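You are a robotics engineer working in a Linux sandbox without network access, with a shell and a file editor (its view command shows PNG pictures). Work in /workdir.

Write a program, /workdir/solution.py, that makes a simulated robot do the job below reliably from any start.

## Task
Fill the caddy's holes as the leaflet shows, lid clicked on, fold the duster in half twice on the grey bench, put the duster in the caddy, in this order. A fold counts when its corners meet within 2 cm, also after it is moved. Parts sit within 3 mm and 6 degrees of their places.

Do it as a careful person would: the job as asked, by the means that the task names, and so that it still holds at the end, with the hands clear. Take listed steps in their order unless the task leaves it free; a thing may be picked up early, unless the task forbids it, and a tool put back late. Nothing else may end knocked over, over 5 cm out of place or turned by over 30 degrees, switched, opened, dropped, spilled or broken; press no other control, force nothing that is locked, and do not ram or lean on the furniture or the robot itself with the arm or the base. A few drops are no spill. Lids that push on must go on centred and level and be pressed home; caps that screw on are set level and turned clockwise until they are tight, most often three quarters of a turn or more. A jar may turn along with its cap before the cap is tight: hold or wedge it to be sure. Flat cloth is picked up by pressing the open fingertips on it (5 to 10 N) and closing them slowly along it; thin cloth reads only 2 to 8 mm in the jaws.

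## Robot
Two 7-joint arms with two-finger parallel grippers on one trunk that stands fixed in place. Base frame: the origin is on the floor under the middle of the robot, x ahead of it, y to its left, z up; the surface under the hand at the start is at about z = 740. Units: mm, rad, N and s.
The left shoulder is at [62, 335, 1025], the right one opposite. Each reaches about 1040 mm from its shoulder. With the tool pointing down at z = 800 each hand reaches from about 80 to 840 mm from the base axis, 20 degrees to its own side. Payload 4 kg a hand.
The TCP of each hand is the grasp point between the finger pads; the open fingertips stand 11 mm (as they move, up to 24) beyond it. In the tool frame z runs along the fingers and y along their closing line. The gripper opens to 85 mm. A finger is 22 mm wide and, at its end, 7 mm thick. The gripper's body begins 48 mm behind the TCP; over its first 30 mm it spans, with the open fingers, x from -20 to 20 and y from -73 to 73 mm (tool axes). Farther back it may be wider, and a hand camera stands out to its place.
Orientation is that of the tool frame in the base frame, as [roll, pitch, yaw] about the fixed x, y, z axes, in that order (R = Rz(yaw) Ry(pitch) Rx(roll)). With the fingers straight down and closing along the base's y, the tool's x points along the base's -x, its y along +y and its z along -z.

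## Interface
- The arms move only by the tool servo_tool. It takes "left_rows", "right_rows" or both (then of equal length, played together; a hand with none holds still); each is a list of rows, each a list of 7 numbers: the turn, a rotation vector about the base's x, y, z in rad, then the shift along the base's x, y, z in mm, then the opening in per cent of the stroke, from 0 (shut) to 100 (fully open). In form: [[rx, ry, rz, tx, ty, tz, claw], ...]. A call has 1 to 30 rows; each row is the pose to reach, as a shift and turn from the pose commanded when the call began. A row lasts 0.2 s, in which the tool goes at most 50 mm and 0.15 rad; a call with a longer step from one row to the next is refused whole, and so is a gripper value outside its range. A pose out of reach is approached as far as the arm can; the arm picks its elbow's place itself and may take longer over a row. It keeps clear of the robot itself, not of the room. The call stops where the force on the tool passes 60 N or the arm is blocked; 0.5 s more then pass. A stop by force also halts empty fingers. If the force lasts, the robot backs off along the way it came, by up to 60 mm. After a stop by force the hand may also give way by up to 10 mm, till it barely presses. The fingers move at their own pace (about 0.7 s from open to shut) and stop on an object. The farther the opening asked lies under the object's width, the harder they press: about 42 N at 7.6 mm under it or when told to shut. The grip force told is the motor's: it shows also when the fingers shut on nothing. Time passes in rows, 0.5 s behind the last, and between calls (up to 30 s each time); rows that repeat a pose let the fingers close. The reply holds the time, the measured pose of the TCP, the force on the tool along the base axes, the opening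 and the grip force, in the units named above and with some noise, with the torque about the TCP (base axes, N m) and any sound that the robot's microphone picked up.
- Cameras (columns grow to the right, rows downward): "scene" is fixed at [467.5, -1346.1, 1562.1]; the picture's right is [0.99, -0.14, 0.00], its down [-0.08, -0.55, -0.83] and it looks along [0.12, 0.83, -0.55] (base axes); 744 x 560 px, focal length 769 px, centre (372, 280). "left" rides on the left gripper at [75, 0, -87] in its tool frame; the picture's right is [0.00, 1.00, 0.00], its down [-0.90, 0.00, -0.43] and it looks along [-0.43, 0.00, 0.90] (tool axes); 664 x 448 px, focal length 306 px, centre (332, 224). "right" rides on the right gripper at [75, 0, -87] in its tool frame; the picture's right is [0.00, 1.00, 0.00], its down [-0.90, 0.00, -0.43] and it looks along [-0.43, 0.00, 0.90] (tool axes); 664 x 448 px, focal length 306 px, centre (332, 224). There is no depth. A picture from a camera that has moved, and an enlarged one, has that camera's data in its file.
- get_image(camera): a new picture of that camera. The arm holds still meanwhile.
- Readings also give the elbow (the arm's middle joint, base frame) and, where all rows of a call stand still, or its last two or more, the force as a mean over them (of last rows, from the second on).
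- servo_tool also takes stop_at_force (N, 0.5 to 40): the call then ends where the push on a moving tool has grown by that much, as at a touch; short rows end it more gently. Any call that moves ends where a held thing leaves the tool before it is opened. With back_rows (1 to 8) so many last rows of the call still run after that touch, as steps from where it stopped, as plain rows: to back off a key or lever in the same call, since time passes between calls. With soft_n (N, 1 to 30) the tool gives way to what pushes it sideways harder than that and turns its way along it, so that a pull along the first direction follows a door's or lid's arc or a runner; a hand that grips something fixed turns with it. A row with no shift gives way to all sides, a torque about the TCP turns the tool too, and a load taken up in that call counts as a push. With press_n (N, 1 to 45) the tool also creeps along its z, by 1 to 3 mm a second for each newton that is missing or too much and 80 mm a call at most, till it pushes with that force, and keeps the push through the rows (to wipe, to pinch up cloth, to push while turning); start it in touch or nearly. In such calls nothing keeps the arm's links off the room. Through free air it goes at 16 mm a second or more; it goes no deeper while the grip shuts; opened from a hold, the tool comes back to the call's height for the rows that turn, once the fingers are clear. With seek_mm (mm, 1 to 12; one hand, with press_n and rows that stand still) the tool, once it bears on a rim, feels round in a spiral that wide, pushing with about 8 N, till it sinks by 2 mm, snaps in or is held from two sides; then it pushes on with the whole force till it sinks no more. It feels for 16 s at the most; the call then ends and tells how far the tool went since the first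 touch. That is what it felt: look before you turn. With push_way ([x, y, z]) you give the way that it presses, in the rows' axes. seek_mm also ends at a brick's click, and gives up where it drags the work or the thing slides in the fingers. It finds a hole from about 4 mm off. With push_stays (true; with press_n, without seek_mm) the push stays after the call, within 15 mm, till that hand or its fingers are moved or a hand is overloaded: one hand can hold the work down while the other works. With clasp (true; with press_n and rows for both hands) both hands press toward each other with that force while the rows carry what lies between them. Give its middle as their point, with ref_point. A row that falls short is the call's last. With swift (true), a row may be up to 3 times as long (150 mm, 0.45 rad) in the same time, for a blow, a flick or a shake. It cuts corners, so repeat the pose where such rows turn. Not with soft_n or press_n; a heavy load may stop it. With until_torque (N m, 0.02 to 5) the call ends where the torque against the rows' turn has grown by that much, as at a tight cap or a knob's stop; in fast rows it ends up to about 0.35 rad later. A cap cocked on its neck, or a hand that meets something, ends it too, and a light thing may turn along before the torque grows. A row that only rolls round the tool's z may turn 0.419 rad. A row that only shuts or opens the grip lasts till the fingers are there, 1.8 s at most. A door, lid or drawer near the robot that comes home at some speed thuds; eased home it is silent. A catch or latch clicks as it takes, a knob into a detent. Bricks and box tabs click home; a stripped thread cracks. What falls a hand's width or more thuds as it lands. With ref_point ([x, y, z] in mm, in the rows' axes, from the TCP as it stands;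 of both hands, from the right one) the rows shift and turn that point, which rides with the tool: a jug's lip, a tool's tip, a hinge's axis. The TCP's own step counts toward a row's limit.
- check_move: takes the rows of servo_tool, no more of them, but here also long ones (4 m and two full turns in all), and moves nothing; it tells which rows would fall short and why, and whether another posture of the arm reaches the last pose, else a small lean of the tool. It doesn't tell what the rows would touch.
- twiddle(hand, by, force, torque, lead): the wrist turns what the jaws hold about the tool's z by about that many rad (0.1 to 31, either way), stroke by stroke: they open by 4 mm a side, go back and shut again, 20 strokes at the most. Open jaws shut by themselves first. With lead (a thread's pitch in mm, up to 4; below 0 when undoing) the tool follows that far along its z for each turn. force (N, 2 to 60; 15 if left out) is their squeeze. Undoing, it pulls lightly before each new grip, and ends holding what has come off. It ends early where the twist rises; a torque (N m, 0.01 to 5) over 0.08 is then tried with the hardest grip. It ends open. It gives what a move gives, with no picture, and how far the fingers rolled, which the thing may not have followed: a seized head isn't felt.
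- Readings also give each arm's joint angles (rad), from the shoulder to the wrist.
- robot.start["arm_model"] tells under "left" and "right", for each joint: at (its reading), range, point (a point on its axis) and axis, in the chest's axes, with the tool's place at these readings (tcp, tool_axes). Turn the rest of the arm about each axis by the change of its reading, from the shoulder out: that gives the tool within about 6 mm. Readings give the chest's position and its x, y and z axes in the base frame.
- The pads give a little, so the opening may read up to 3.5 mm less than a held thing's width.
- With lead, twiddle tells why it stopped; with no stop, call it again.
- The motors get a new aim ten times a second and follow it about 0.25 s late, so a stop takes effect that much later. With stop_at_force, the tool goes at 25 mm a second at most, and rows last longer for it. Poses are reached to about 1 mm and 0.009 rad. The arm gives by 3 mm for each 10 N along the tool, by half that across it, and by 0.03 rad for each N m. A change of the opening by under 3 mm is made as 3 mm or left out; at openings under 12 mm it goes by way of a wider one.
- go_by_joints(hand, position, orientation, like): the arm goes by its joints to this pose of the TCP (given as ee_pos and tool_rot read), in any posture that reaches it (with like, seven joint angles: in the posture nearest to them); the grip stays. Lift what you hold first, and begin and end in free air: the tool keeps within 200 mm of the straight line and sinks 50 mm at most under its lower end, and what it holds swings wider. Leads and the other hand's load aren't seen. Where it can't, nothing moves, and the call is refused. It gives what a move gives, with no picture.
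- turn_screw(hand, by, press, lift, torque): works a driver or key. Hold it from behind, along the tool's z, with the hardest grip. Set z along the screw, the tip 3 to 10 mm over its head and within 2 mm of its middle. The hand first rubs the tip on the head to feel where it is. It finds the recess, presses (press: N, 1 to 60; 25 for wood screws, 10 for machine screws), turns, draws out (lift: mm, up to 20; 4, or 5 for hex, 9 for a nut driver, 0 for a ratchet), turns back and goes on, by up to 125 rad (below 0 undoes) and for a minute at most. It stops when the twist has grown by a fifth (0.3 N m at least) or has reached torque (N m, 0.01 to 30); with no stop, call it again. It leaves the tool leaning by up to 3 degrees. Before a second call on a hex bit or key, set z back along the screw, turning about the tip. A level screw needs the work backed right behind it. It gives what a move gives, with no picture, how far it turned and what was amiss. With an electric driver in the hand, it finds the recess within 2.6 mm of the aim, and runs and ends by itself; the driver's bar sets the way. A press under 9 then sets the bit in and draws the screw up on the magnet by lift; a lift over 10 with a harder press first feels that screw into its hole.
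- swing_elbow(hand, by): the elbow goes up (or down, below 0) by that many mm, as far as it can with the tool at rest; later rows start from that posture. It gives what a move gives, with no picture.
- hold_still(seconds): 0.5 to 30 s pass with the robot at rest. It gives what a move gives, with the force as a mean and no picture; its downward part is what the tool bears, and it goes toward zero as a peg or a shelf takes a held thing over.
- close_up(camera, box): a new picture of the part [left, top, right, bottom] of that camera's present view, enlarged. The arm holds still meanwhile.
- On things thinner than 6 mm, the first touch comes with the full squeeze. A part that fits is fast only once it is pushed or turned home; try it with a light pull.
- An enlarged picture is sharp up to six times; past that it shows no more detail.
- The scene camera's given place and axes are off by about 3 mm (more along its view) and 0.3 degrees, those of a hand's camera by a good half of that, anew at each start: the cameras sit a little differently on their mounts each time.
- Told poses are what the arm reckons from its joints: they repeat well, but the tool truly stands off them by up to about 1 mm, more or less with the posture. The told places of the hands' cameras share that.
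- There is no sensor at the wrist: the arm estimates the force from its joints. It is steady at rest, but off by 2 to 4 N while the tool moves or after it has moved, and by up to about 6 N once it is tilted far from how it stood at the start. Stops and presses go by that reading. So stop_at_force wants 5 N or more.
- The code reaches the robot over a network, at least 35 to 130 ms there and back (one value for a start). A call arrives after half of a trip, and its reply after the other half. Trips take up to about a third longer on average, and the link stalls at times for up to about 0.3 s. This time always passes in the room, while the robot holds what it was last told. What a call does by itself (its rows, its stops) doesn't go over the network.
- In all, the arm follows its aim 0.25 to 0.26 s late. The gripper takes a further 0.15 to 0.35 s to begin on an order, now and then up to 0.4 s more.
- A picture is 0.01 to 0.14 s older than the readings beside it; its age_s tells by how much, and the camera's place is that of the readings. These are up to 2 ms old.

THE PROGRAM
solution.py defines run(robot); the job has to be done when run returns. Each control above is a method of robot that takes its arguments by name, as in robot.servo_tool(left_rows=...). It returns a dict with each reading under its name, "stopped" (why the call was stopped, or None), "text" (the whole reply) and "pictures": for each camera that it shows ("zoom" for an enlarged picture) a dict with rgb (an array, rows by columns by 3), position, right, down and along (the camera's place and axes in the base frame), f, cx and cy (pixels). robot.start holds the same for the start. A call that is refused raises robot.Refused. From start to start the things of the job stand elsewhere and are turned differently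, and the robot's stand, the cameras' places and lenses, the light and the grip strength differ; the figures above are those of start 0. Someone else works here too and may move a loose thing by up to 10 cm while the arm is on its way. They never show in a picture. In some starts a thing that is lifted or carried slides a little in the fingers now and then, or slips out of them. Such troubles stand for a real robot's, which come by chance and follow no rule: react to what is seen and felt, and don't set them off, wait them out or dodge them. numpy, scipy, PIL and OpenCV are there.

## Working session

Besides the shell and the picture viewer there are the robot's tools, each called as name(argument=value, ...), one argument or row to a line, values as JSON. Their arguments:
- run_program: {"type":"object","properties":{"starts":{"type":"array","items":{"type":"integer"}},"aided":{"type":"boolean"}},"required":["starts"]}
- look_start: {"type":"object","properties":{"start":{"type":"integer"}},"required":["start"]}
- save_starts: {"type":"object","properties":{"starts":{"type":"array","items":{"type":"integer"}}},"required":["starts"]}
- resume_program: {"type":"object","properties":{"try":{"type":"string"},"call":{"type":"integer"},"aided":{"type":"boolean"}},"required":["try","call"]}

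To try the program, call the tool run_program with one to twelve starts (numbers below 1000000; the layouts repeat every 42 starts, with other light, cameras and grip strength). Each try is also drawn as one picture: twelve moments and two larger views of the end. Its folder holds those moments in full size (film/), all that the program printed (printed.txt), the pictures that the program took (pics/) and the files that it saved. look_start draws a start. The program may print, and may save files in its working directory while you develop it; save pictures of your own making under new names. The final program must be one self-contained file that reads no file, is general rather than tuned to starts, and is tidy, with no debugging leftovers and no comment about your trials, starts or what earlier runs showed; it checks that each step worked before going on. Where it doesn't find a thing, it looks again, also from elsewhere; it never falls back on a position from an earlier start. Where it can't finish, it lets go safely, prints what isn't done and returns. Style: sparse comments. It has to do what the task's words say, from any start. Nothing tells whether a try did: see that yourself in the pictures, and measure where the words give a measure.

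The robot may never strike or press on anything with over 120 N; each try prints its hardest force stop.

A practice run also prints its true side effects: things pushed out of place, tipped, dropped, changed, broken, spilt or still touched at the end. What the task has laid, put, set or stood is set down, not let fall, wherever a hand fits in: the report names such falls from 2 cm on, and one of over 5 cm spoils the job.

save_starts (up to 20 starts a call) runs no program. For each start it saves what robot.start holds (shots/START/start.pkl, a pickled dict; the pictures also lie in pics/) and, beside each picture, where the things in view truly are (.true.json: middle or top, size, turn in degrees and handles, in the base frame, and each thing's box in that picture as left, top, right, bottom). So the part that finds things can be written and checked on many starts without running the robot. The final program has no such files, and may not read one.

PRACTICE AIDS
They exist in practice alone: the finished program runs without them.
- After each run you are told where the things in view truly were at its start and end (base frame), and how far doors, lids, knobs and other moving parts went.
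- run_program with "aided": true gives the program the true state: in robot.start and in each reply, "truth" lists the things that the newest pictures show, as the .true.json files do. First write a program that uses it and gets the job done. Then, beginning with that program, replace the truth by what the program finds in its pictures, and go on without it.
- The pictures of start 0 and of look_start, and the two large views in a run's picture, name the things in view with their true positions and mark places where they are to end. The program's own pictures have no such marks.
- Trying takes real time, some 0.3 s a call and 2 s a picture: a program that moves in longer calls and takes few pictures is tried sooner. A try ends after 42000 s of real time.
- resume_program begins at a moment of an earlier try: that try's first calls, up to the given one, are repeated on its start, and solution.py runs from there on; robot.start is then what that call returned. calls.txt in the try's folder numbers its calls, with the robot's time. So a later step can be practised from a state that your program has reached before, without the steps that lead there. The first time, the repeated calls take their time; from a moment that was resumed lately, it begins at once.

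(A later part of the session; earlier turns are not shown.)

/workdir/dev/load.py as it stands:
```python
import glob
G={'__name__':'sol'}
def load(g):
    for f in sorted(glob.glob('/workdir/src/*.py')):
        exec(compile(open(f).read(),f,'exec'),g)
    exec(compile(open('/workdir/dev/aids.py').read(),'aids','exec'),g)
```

View /workdir/tmp/a.png

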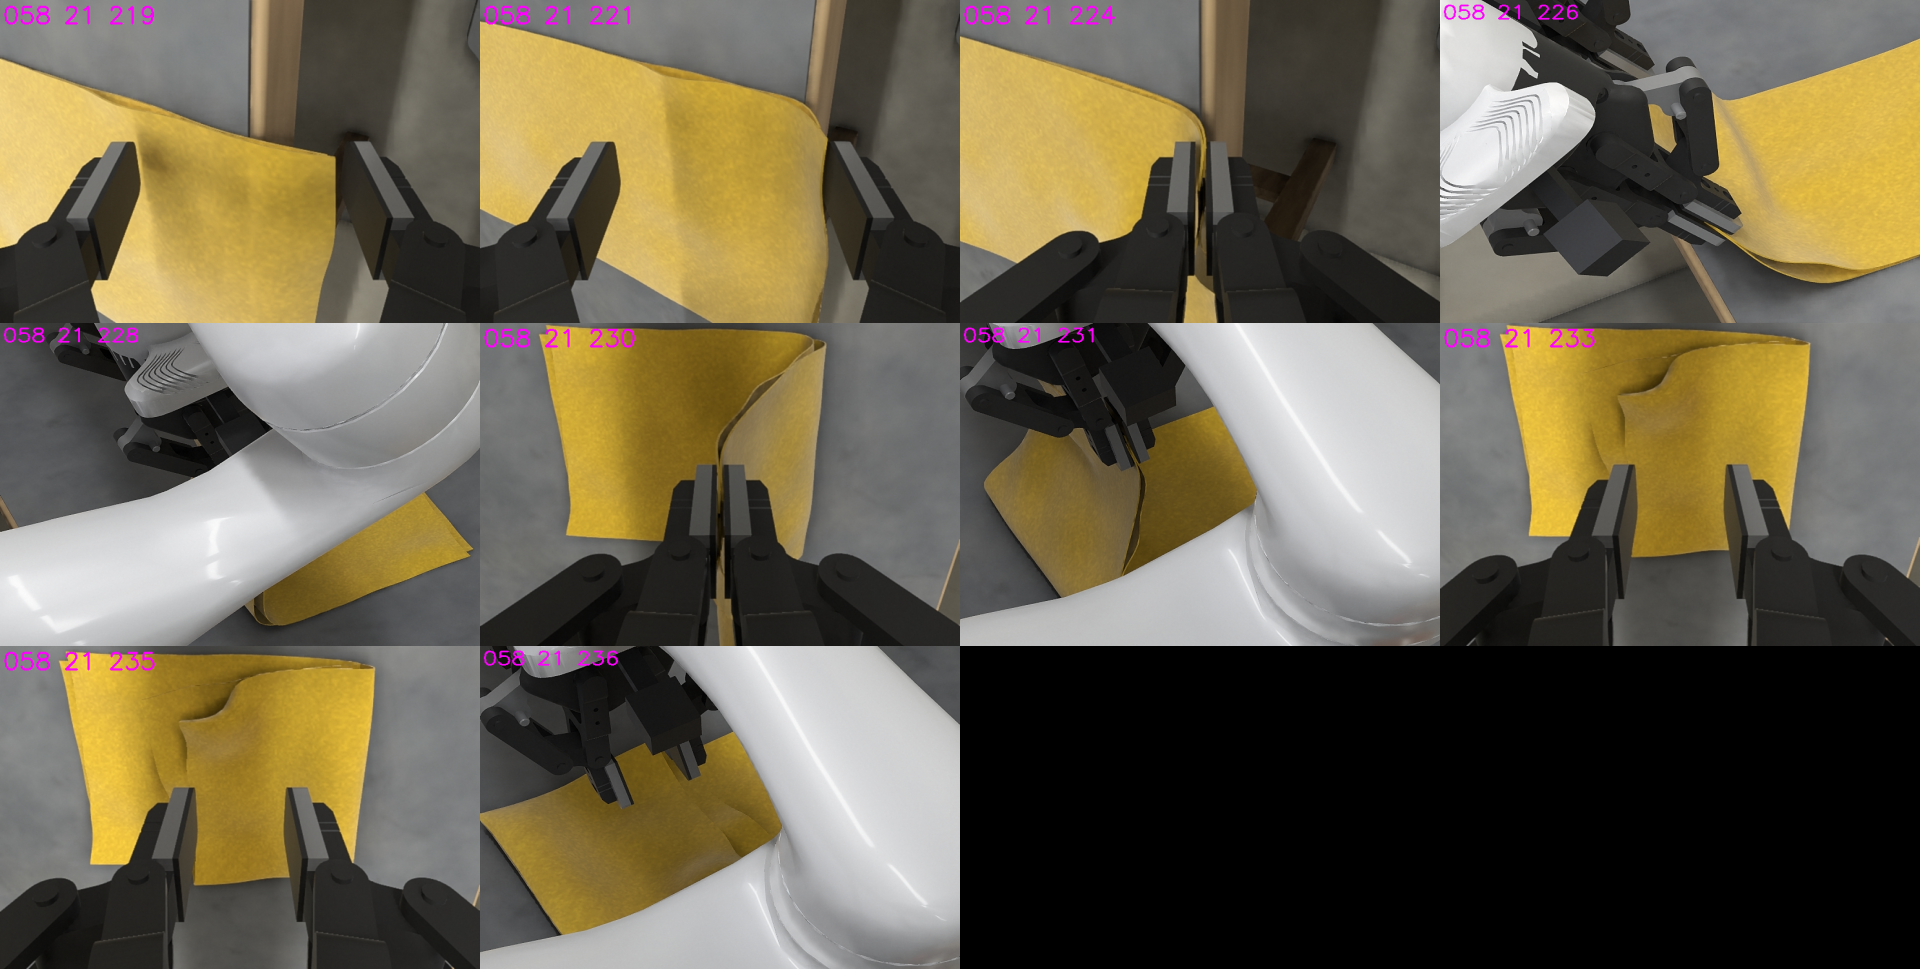

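```bash
cd /workdir && ls && wc -l src/*.py && cat tmp/head.py && cat tmp/stub_scoop.py
```

```text
dev
pics
runs
shots
solution.py
src
start0
tmp
   290 src/a_motion.py
   374 src/b_vision.py
   369 src/c_world.py
   370 src/d_parts.py
    72 src/e_outline.py
   200 src/f_cloth.py
   291 src/g_duster.py
  1966 total
import os; os.environ['OPENBLAS_NUM_THREADS']='1'
import sys; sys.path.insert(0,'/workdir/dev')
import load; load.load(globals())
def run(robot):
    place=restore(robot); d=Duster(place); d.middle,line=place.extra; h,rig=d.hands,d.rig
    rig._sv=View(__import__('pickle').load(open('/workdir/shots/%d/start.pkl'%(startno()%42),'rb'))['pictures']['scene'])
    def P(tag): print(tag,rig.width('left'),rig.width('right'),str(corners(rig).astype(int).tolist()).replace(' ',''))
    def Z(p,r=110): zoom_scene(rig,p,r); P('z')
    def pose(xy,z,head,pitch,w=3): return tip_pose(at(xy,740+z),tool_axes(head,pitch),w)
    e=expno(); away=(np.array([170.,-760,950]),tool_axes(-0.8))
import os; os.environ['OPENBLAS_NUM_THREADS']='1'
import sys; sys.path.insert(0,'/workdir/dev')
import load; load.load(globals())
def run(robot):
    place=restore(robot); d=Duster(place); d.middle,line=place.extra; h,rig=d.hands,d.rig
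    rig._sv=View(__import__('pickle').load(open('/workdir/shots/%d/start.pkl'%(startno()%42),'rb'))['pictures']['scene'])
    def P(tag): print(tag,rig.width('left'),rig.width('right'),str(corners(rig).astype(int).tolist()).replace(' ',''))
    def Z(p,r=110): zoom_scene(rig,p,r); P('z')
    def pose(xy,z,head,pitch,w=3): return tip_pose(at(xy,740+z),tool_axes(head,pitch),w)
    e=expno(); away=(np.array([170.,-760,950]),tool_axes(-0.8))
    tau,over=[(0.5,24),(0.75,24),(0.5,30)][e]
    E=315.; Y={'left':82.,'right':-42.}
    ax=lambda hd,t:leaning(SIDE[hd]*math.pi/2,np.array([t,0]))
    def jaw(hd,x,z,t,w):
        a=ax(hd,t); n=np.array([-math.cos(t),0,-math.sin(t)])
        return np.array([x,Y[hd],740+z])-w/2*n-fingertip(w)*a[:,2],a
    def go(*st,w,sp=60,**o): rig.follow({hd:[jaw(hd,*s,w) for s in st] for hd in HANDS},dict.fromkeys(HANDS,w),sp,**o)
    def look(): rig.peer('right',h.tip('right'),55)
    go((420,60,0.15),w=4,sp=185); go((420,8,0.15),w=4); go((420,3,0.15),w=4,sp=14)
    PR={**PRESS,'press_n':5}; rig.jaws(dict.fromkeys(HANDS,4),1,**PR)
    h.stroke({hd:np.array([E-over-365,0]) for hd in HANDS},4,8,**PR); h.lift(HANDS,40); P('dragged')
    W=70
    h.lift(HANDS,40); [rig.unwind(hd,*jaw(hd,E-over-22,65,tau,W)) for hd in HANDS]
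    go((E-over-22,25,tau),w=W,sp=100); print(rig.joints('right')); go((E-over+3,-22,tau),w=W); look()
    go((E-over+4,-9,tau),(E-14,3,tau),(E-7,10,tau),w=W,sp=30); look()
    go((E-3,6,tau),w=W,sp=30)
    ws=[*np.linspace(W,0,11)[1:],0,0,0]; lag=[W,W]+ws
    rig.play({hd:[(*jaw(hd,E-3,6,tau,max(l,2)),w) for w,l in zip(ws,lag)] for hd in HANDS}); look(); P('shut')
    go((E+20,55,tau),w=0,sp=80); Z(np.array([E+20,0,790]),90)
    k=corners(rig); far=k[:,0].max(); L=far-E
    go((E+70,105,0.7*tau),(E+140,128,0.3*tau),w=0,sp=90); Z(np.array([E+150,0,820]),130)
    go((far-85,110,0),(far-40,65,-0.05),(far-24,30,-0.05),(far-21,8,-0.05),w=0,sp=80); look(); Z(np.array([far-70,0,760]),100)
    rig.jaws(dict.fromkeys(HANDS,30),3); look()
    go((far-26,7,-0.05),(far+12,7,-0.05),(far,90,0.1),w=30,sp=50); look(); Z(np.array([far-70,0,760]),100)
    checkpoint(place,'twice',(np.array([far-78,20]),line))
```

```bash
cd /workdir && cat src/a_motion.py
```

```text
import collections
import contextlib
import copy
import itertools
import math

import cv2
import numpy as np
from scipy import ndimage, optimize
from scipy.spatial.transform import Rotation

HANDS = ("left", "right")
OTHER = {"left": "right", "right": "left"}
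SIDE = {"left": 1.0, "right": -1.0}
SHOULDER = {"left": np.array([60.0, 330.0, 1025.0]), "right": np.array([60.0, -330.0, 1025.0])}
UPPER_ARM, FOREARM, WRIST_TO_TCP = 421.0, 314.5, 309.5
WRIST_REACH = 712.0
STROKE = 85.0
CAMERA_AT = np.array([75.0, 0.0, -87.3])
CAMERA_AXES = np.array([[0.0, 1.0, 0.0], [-0.9022, 0.0, -0.4313], [-0.4313, 0.0, 0.9022]]).T
BENCH_Z = 740.0
UP = np.array([0.0, 0.0, 1.0])


class Failed(Exception):
    """A step that did not work."""


def unit(v):
    v = np.asarray(v, float)
    return v / max(norm(v), 1e-9)


def norm(v):
    return math.hypot(*v)


def wrap(a, period=2 * math.pi):
    return (a + period / 2) % period - period / 2


def at(xy, z):
    return np.array([xy[0], xy[1], z], float)


def way(angle):
    return np.array([math.cos(angle), math.sin(angle)])


def bearing(v):
    return math.atan2(v[1], v[0])


def across(v):
    return np.array([-v[1], v[0]])


def turn(vector):
    return Rotation.from_rotvec(vector).as_matrix()


def tool_axes(heading, pitch=0.0):
    """Fingers down with the camera towards heading; pitch swings the fingertips that way."""
    c, s, cp, sp = math.cos(heading), math.sin(heading), math.cos(pitch), math.sin(pitch)
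    return np.array([[c * cp, s, c * sp], [s * cp, -c, s * sp], [sp, 0.0, -cp]])


def leaning(heading, lean):
    """Like tool_axes, with the fingertips swung along the level vector lean by its length."""
    return turn([lean[1], -lean[0], 0.0]) @ tool_axes(heading)


def split_axes(axes):
    """The heading and the lean of a tool orientation."""
    z = axes[:, 2]
    lean = unit(z[:2]) * math.atan2(norm(z[:2]), -z[2])
    return math.atan2(axes[1, 0] + axes[0, 1], axes[0, 0] - axes[1, 1]), lean


def wrist_of(hand, pos, axes):
    return np.asarray(pos) - WRIST_TO_TCP * axes[:, 2] - SHOULDER[hand]


def wrist_roll(hand, pos, axes, joints=None):
    """How far the camera is turned from pointing away from the shoulder."""
    spin, bend, roll = (plain_posture(hand, pos, axes) if joints is None else joints)[4:]
    rough = -SIDE[hand] * (roll + spin * max(math.cos(bend), 0))
    return rough + wrap(split_axes(axes)[0] - bearing(wrist_of(hand, pos, axes)) - rough)


def hinge(index, angle):
    """The turn of one joint: even joints roll about the link, odd ones bend it."""
    c, s = math.cos(angle), math.sin(angle)
    return np.array([[c, 0, s], [0, 1, 0], [-s, 0, c]] if index % 2 else [[c, -s, 0], [s, c, 0], [0, 0, 1]])


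def senses(hand):
    return np.array([-SIDE[hand], 1, SIDE[hand], 1, SIDE[hand], 1, SIDE[hand]])


def chain(hand, joints):
    """The places and axes of an arm's joints, and the pose of its tool."""
    frame, point, points, axes = np.eye(3), SHOULDER[hand], [], []
    for index, (sense, length) in enumerate(zip(senses(hand), (0, 0, UPPER_ARM, 0, FOREARM, 0, WRIST_TO_TCP))):
        points.append(point)
        axes.append(sense * frame[:, 2 - index % 2])
        frame = frame @ hinge(index, sense * joints[index])
        point = point + length * frame[:, 2]
    return np.array(points), np.array(axes), point, frame * [-1, -1, 1]


def rehearse(hand, joints, poses):
    """The postures that an arm takes on its way through these closely spaced poses."""
    postures = []
    for pos, axes in poses:
        for _ in range(2):
            points, hinges, tcp, tool = chain(hand, joints)
            jacobian = np.r_[np.cross(hinges, tcp - points).T / 1000, hinges.T]
            error = np.r_[(pos - tcp) / 1000, np.cross(tool.T, axes.T).sum(0) / 2]
            joints = joints + jacobian.T @ np.linalg.solve(jacobian @ jacobian.T + 1e-4 * np.eye(6), error)
        postures.append(joints)
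    return postures


def plain_posture(hand, pos, axes):
    """The joint angles for a pose with the elbow straight up."""
    wrist = wrist_of(hand, pos, axes)
    span, rise = norm(wrist), math.atan2(wrist[2], norm(wrist[:2]))
    lift, dip = (math.acos(max(-1, min(1, (a * a + span * span - b * b) / (2 * a * span))))
                 for a, b in ((UPPER_ARM, FOREARM), (FOREARM, UPPER_ARM)))
    rest = (hinge(0, bearing(wrist)) @ hinge(1, math.pi / 2 - rise + dip)).T @ axes * [-1, -1, 1]
    return senses(hand) * [bearing(wrist), math.pi / 2 - rise - lift, 0, lift + dip, bearing(rest[:, 2]),
                           math.acos(max(-1, min(1, rest[2, 2]))), math.atan2(rest[2, 1], -rest[2, 0])]


def joint_strain(joints):
    """Zero for an easy posture, one or more near the end of a joint's range or with a joint stretched straight."""
    swing, shoulder, twist, elbow, spin, bend, roll = joints
    return max(0.0, 1 + max((0.51 - elbow) / 0.53, (elbow - 2.42) / 0.17, (0.2 - bend) / 0.25, (bend - 1.96) / 0.2,
                            (abs(roll) - 2.6) / 0.7, (max(abs(spin), abs(twist), abs(swing) + 0.6) - 2.5) / 0.8))


def strain(hand, pos, axes):
    wrist, joints = wrist_of(hand, pos, axes), plain_posture(hand, pos, axes)
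    return max(joint_strain(joints), 1 + (norm(wrist) - WRIST_REACH) / 70, 1 + (170 - norm(wrist[:2])) / 60,
               1 + (0.06 - joints[1]) / 0.15)


def fingertip(width):
    """How far the fingertips stand beyond the TCP at this opening."""
    return math.sqrt(57.15 ** 2 - (width / 2 - 4.9) ** 2) - 32.4


def eased(count):
    t = np.arange(1, count + 1) / count
    return 0.5 * t + 0.25 * (1 - np.cos(math.pi * t))


class Rig:
    """The robot's arms and cameras, in absolute poses and millimetres of opening."""

    def __init__(self, robot):
        self.robot = robot
        self.state = dict(robot.start)
        self.claw = {hand: STROKE for hand in HANDS}
        self.mount = {hand: np.zeros(3) for hand in HANDS}
        self.cast = {}
        self.lens = {}
        self.sounds = ""

    def call(self, name, **arguments):
        reply = getattr(self.robot, name)(**arguments)
        self.state.update(reply)
        self.sounds += str(reply.get("heard", ""))
        return reply

    def pos(self, hand):
        return np.array(self.state[hand + "_ee_pos"], float)

    def axes(self, hand):
        return Rotation.from_euler("xyz", self.state[hand + "_tool_rot"]).as_matrix()

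    def width(self, hand):
        return self.state[hand + "_width"]

    def force(self, hand):
        return np.array(self.state[hand + "_ft_force"], float)

    def joints(self, hand):
        return np.array(self.state[hand + "_joint angles"], float)

    def roll(self, hand):
        return wrist_roll(hand, self.pos(hand), self.axes(hand), self.joints(hand))

    def play(self, tracks, **options):
        """Runs lists of (position, axes, opening), one for each hand, at five a second."""
        count = len(next(iter(tracks.values())))
        origin = {hand: (self.pos(hand), self.axes(hand)) for hand in tracks}
        for first in range(0, count, 30):
            rows = {}
            for hand, track in tracks.items():
                pos, axes = origin[hand]
                part = track[first:first + 30]
                rows[hand + "_rows"] = [
                    [*map(float, Rotation.from_matrix(r @ axes.T).as_rotvec()), *map(float, p - pos),
                     float(np.clip(100 * w / STROKE, 0, 100))] for p, r, w in part]
                origin[hand] = part[-1][:2]
                self.claw[hand] = part[-1][2]
            reply = self.call("servo_tool", **rows, **options)
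            if reply["stopped"]:
                break
        return reply

    def leg(self, hand, start, goal, roll):
        """The straight way between two poses that keeps the wrist in range, and its length in rows."""
        heading, lean = split_axes(start[1])
        goal_heading, goal_lean = split_axes(goal[1])
        swing = wrap(bearing(wrist_of(hand, *goal)) - bearing(wrist_of(hand, *start)))
        rough = wrist_roll(hand, *goal) - roll + swing
        spin = wrap(goal_heading - heading)
        if abs(spin) > 0.15:
            spin = rough + wrap(spin - rough)

        def pose(t):
            return start[0] + t * (goal[0] - start[0]), leaning(heading + t * spin, lean + t * (goal_lean - lean))
        return pose, norm(goal[0] - start[0]), abs(spin) + norm(goal_lean - lean)

    def legs(self, hand, goals):
        start, roll = (self.pos(hand), self.axes(hand)), self.roll(hand)
        for pos, axes in goals:
            goal = start[0] if pos is None else np.asarray(pos, float), start[1] if axes is None else axes
            yield self.leg(hand, start, goal, roll)
            start, roll = goal, wrist_roll(hand, *goal) if axes is not None else roll

    def poses_along(self, hand, goals):
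        return [pose(t) for pose, length, angle in self.legs(hand, goals)
                for t in np.linspace(0, 1, 2 + int(length / 20 + angle / 0.2))]

    def follow(self, routes, claws=None, speed=185.0, **options):
        """Takes the hands together through their lists of (position, axes); None keeps what a hand has."""
        tracks = {hand: [] for hand in routes}
        claws = {**self.claw, **{hand: w for hand, w in (claws or {}).items() if w is not None}}
        for legs in zip(*(self.legs(hand, goals) for hand, goals in routes.items())):
            count = max(math.ceil(max(length / (0.2 * speed), angle / 0.112, 1)) for _, length, angle in legs)
            for hand, (pose, _, _) in zip(routes, legs):
                tracks[hand] += [(*pose(t), claws[hand]) for t in eased(count)]
        return self.play(tracks, **options)

    def move(self, hand, pos=None, axes=None, claw=None, **options):
        return self.follow({hand: [(pos, axes)]}, {hand: claw}, **options)

    def shift(self, hand, by, **options):
        return self.move(hand, self.pos(hand) + by, **options)

    def jaws(self, openings, rows=1, **options):
        """Takes the jaws of each hand to an opening, evenly over so many rows."""
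        tracks = {hand: [(self.pos(hand), self.axes(hand), w)
                         for w in np.linspace(self.claw[hand], goal, rows + 1)[1:]]
                  for hand, goal in openings.items()}
        return self.play({hand: track + track[-1:] * 2 for hand, track in tracks.items()}, **options)

    def look(self, camera, box=None):
        if box is None:
            picture = self.call("get_image", camera=camera)["pictures"][camera]
        else:
            picture = self.call("close_up", camera=camera, box=[int(b) for b in box])["pictures"]["zoom"]
        return self.view_of(camera, picture)

    def peer(self, hand, point, radius):
        """An enlarged picture from a hand of what lies round a point."""
        local = CAMERA_AXES.T @ (self.axes(hand).T @ (point - self.pos(hand)) - CAMERA_AT)
        lens = self.lens[hand]
        half = np.minimum(lens.size / lens.size[1] * max(radius * lens.f / local[2], 40), lens.size / 2)
        middle = np.clip(lens.f * local[:2] / local[2] + lens.centre, half, lens.size - half)
        return self.look(hand, [*(middle - half), *(middle + half)])

    def unwind(self, hand, pos, axes):
        """Goes to a pose by the joints, into the plain posture with the elbow up."""
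        self.call("go_by_joints", hand=hand, position=[float(p) for p in pos], like=plain_posture(hand, pos, axes).tolist(),
                  orientation=[float(a) for a in Rotation.from_matrix(axes).as_euler("xyz")])

    def is_at(self, hand, pos, axes, within=6.0):
        return norm(self.pos(hand) - pos) < within and Rotation.from_matrix(self.axes(hand) @ axes.T).magnitude() < 0.05

    def view_of(self, camera, picture):
        view = View(picture, self.cast.get(camera))
        if camera in HANDS:
            view.ride(self.pos(camera), self.axes(camera), self.width(camera), self.mount[camera])
            self.lens.setdefault(camera, view)
        return view
```

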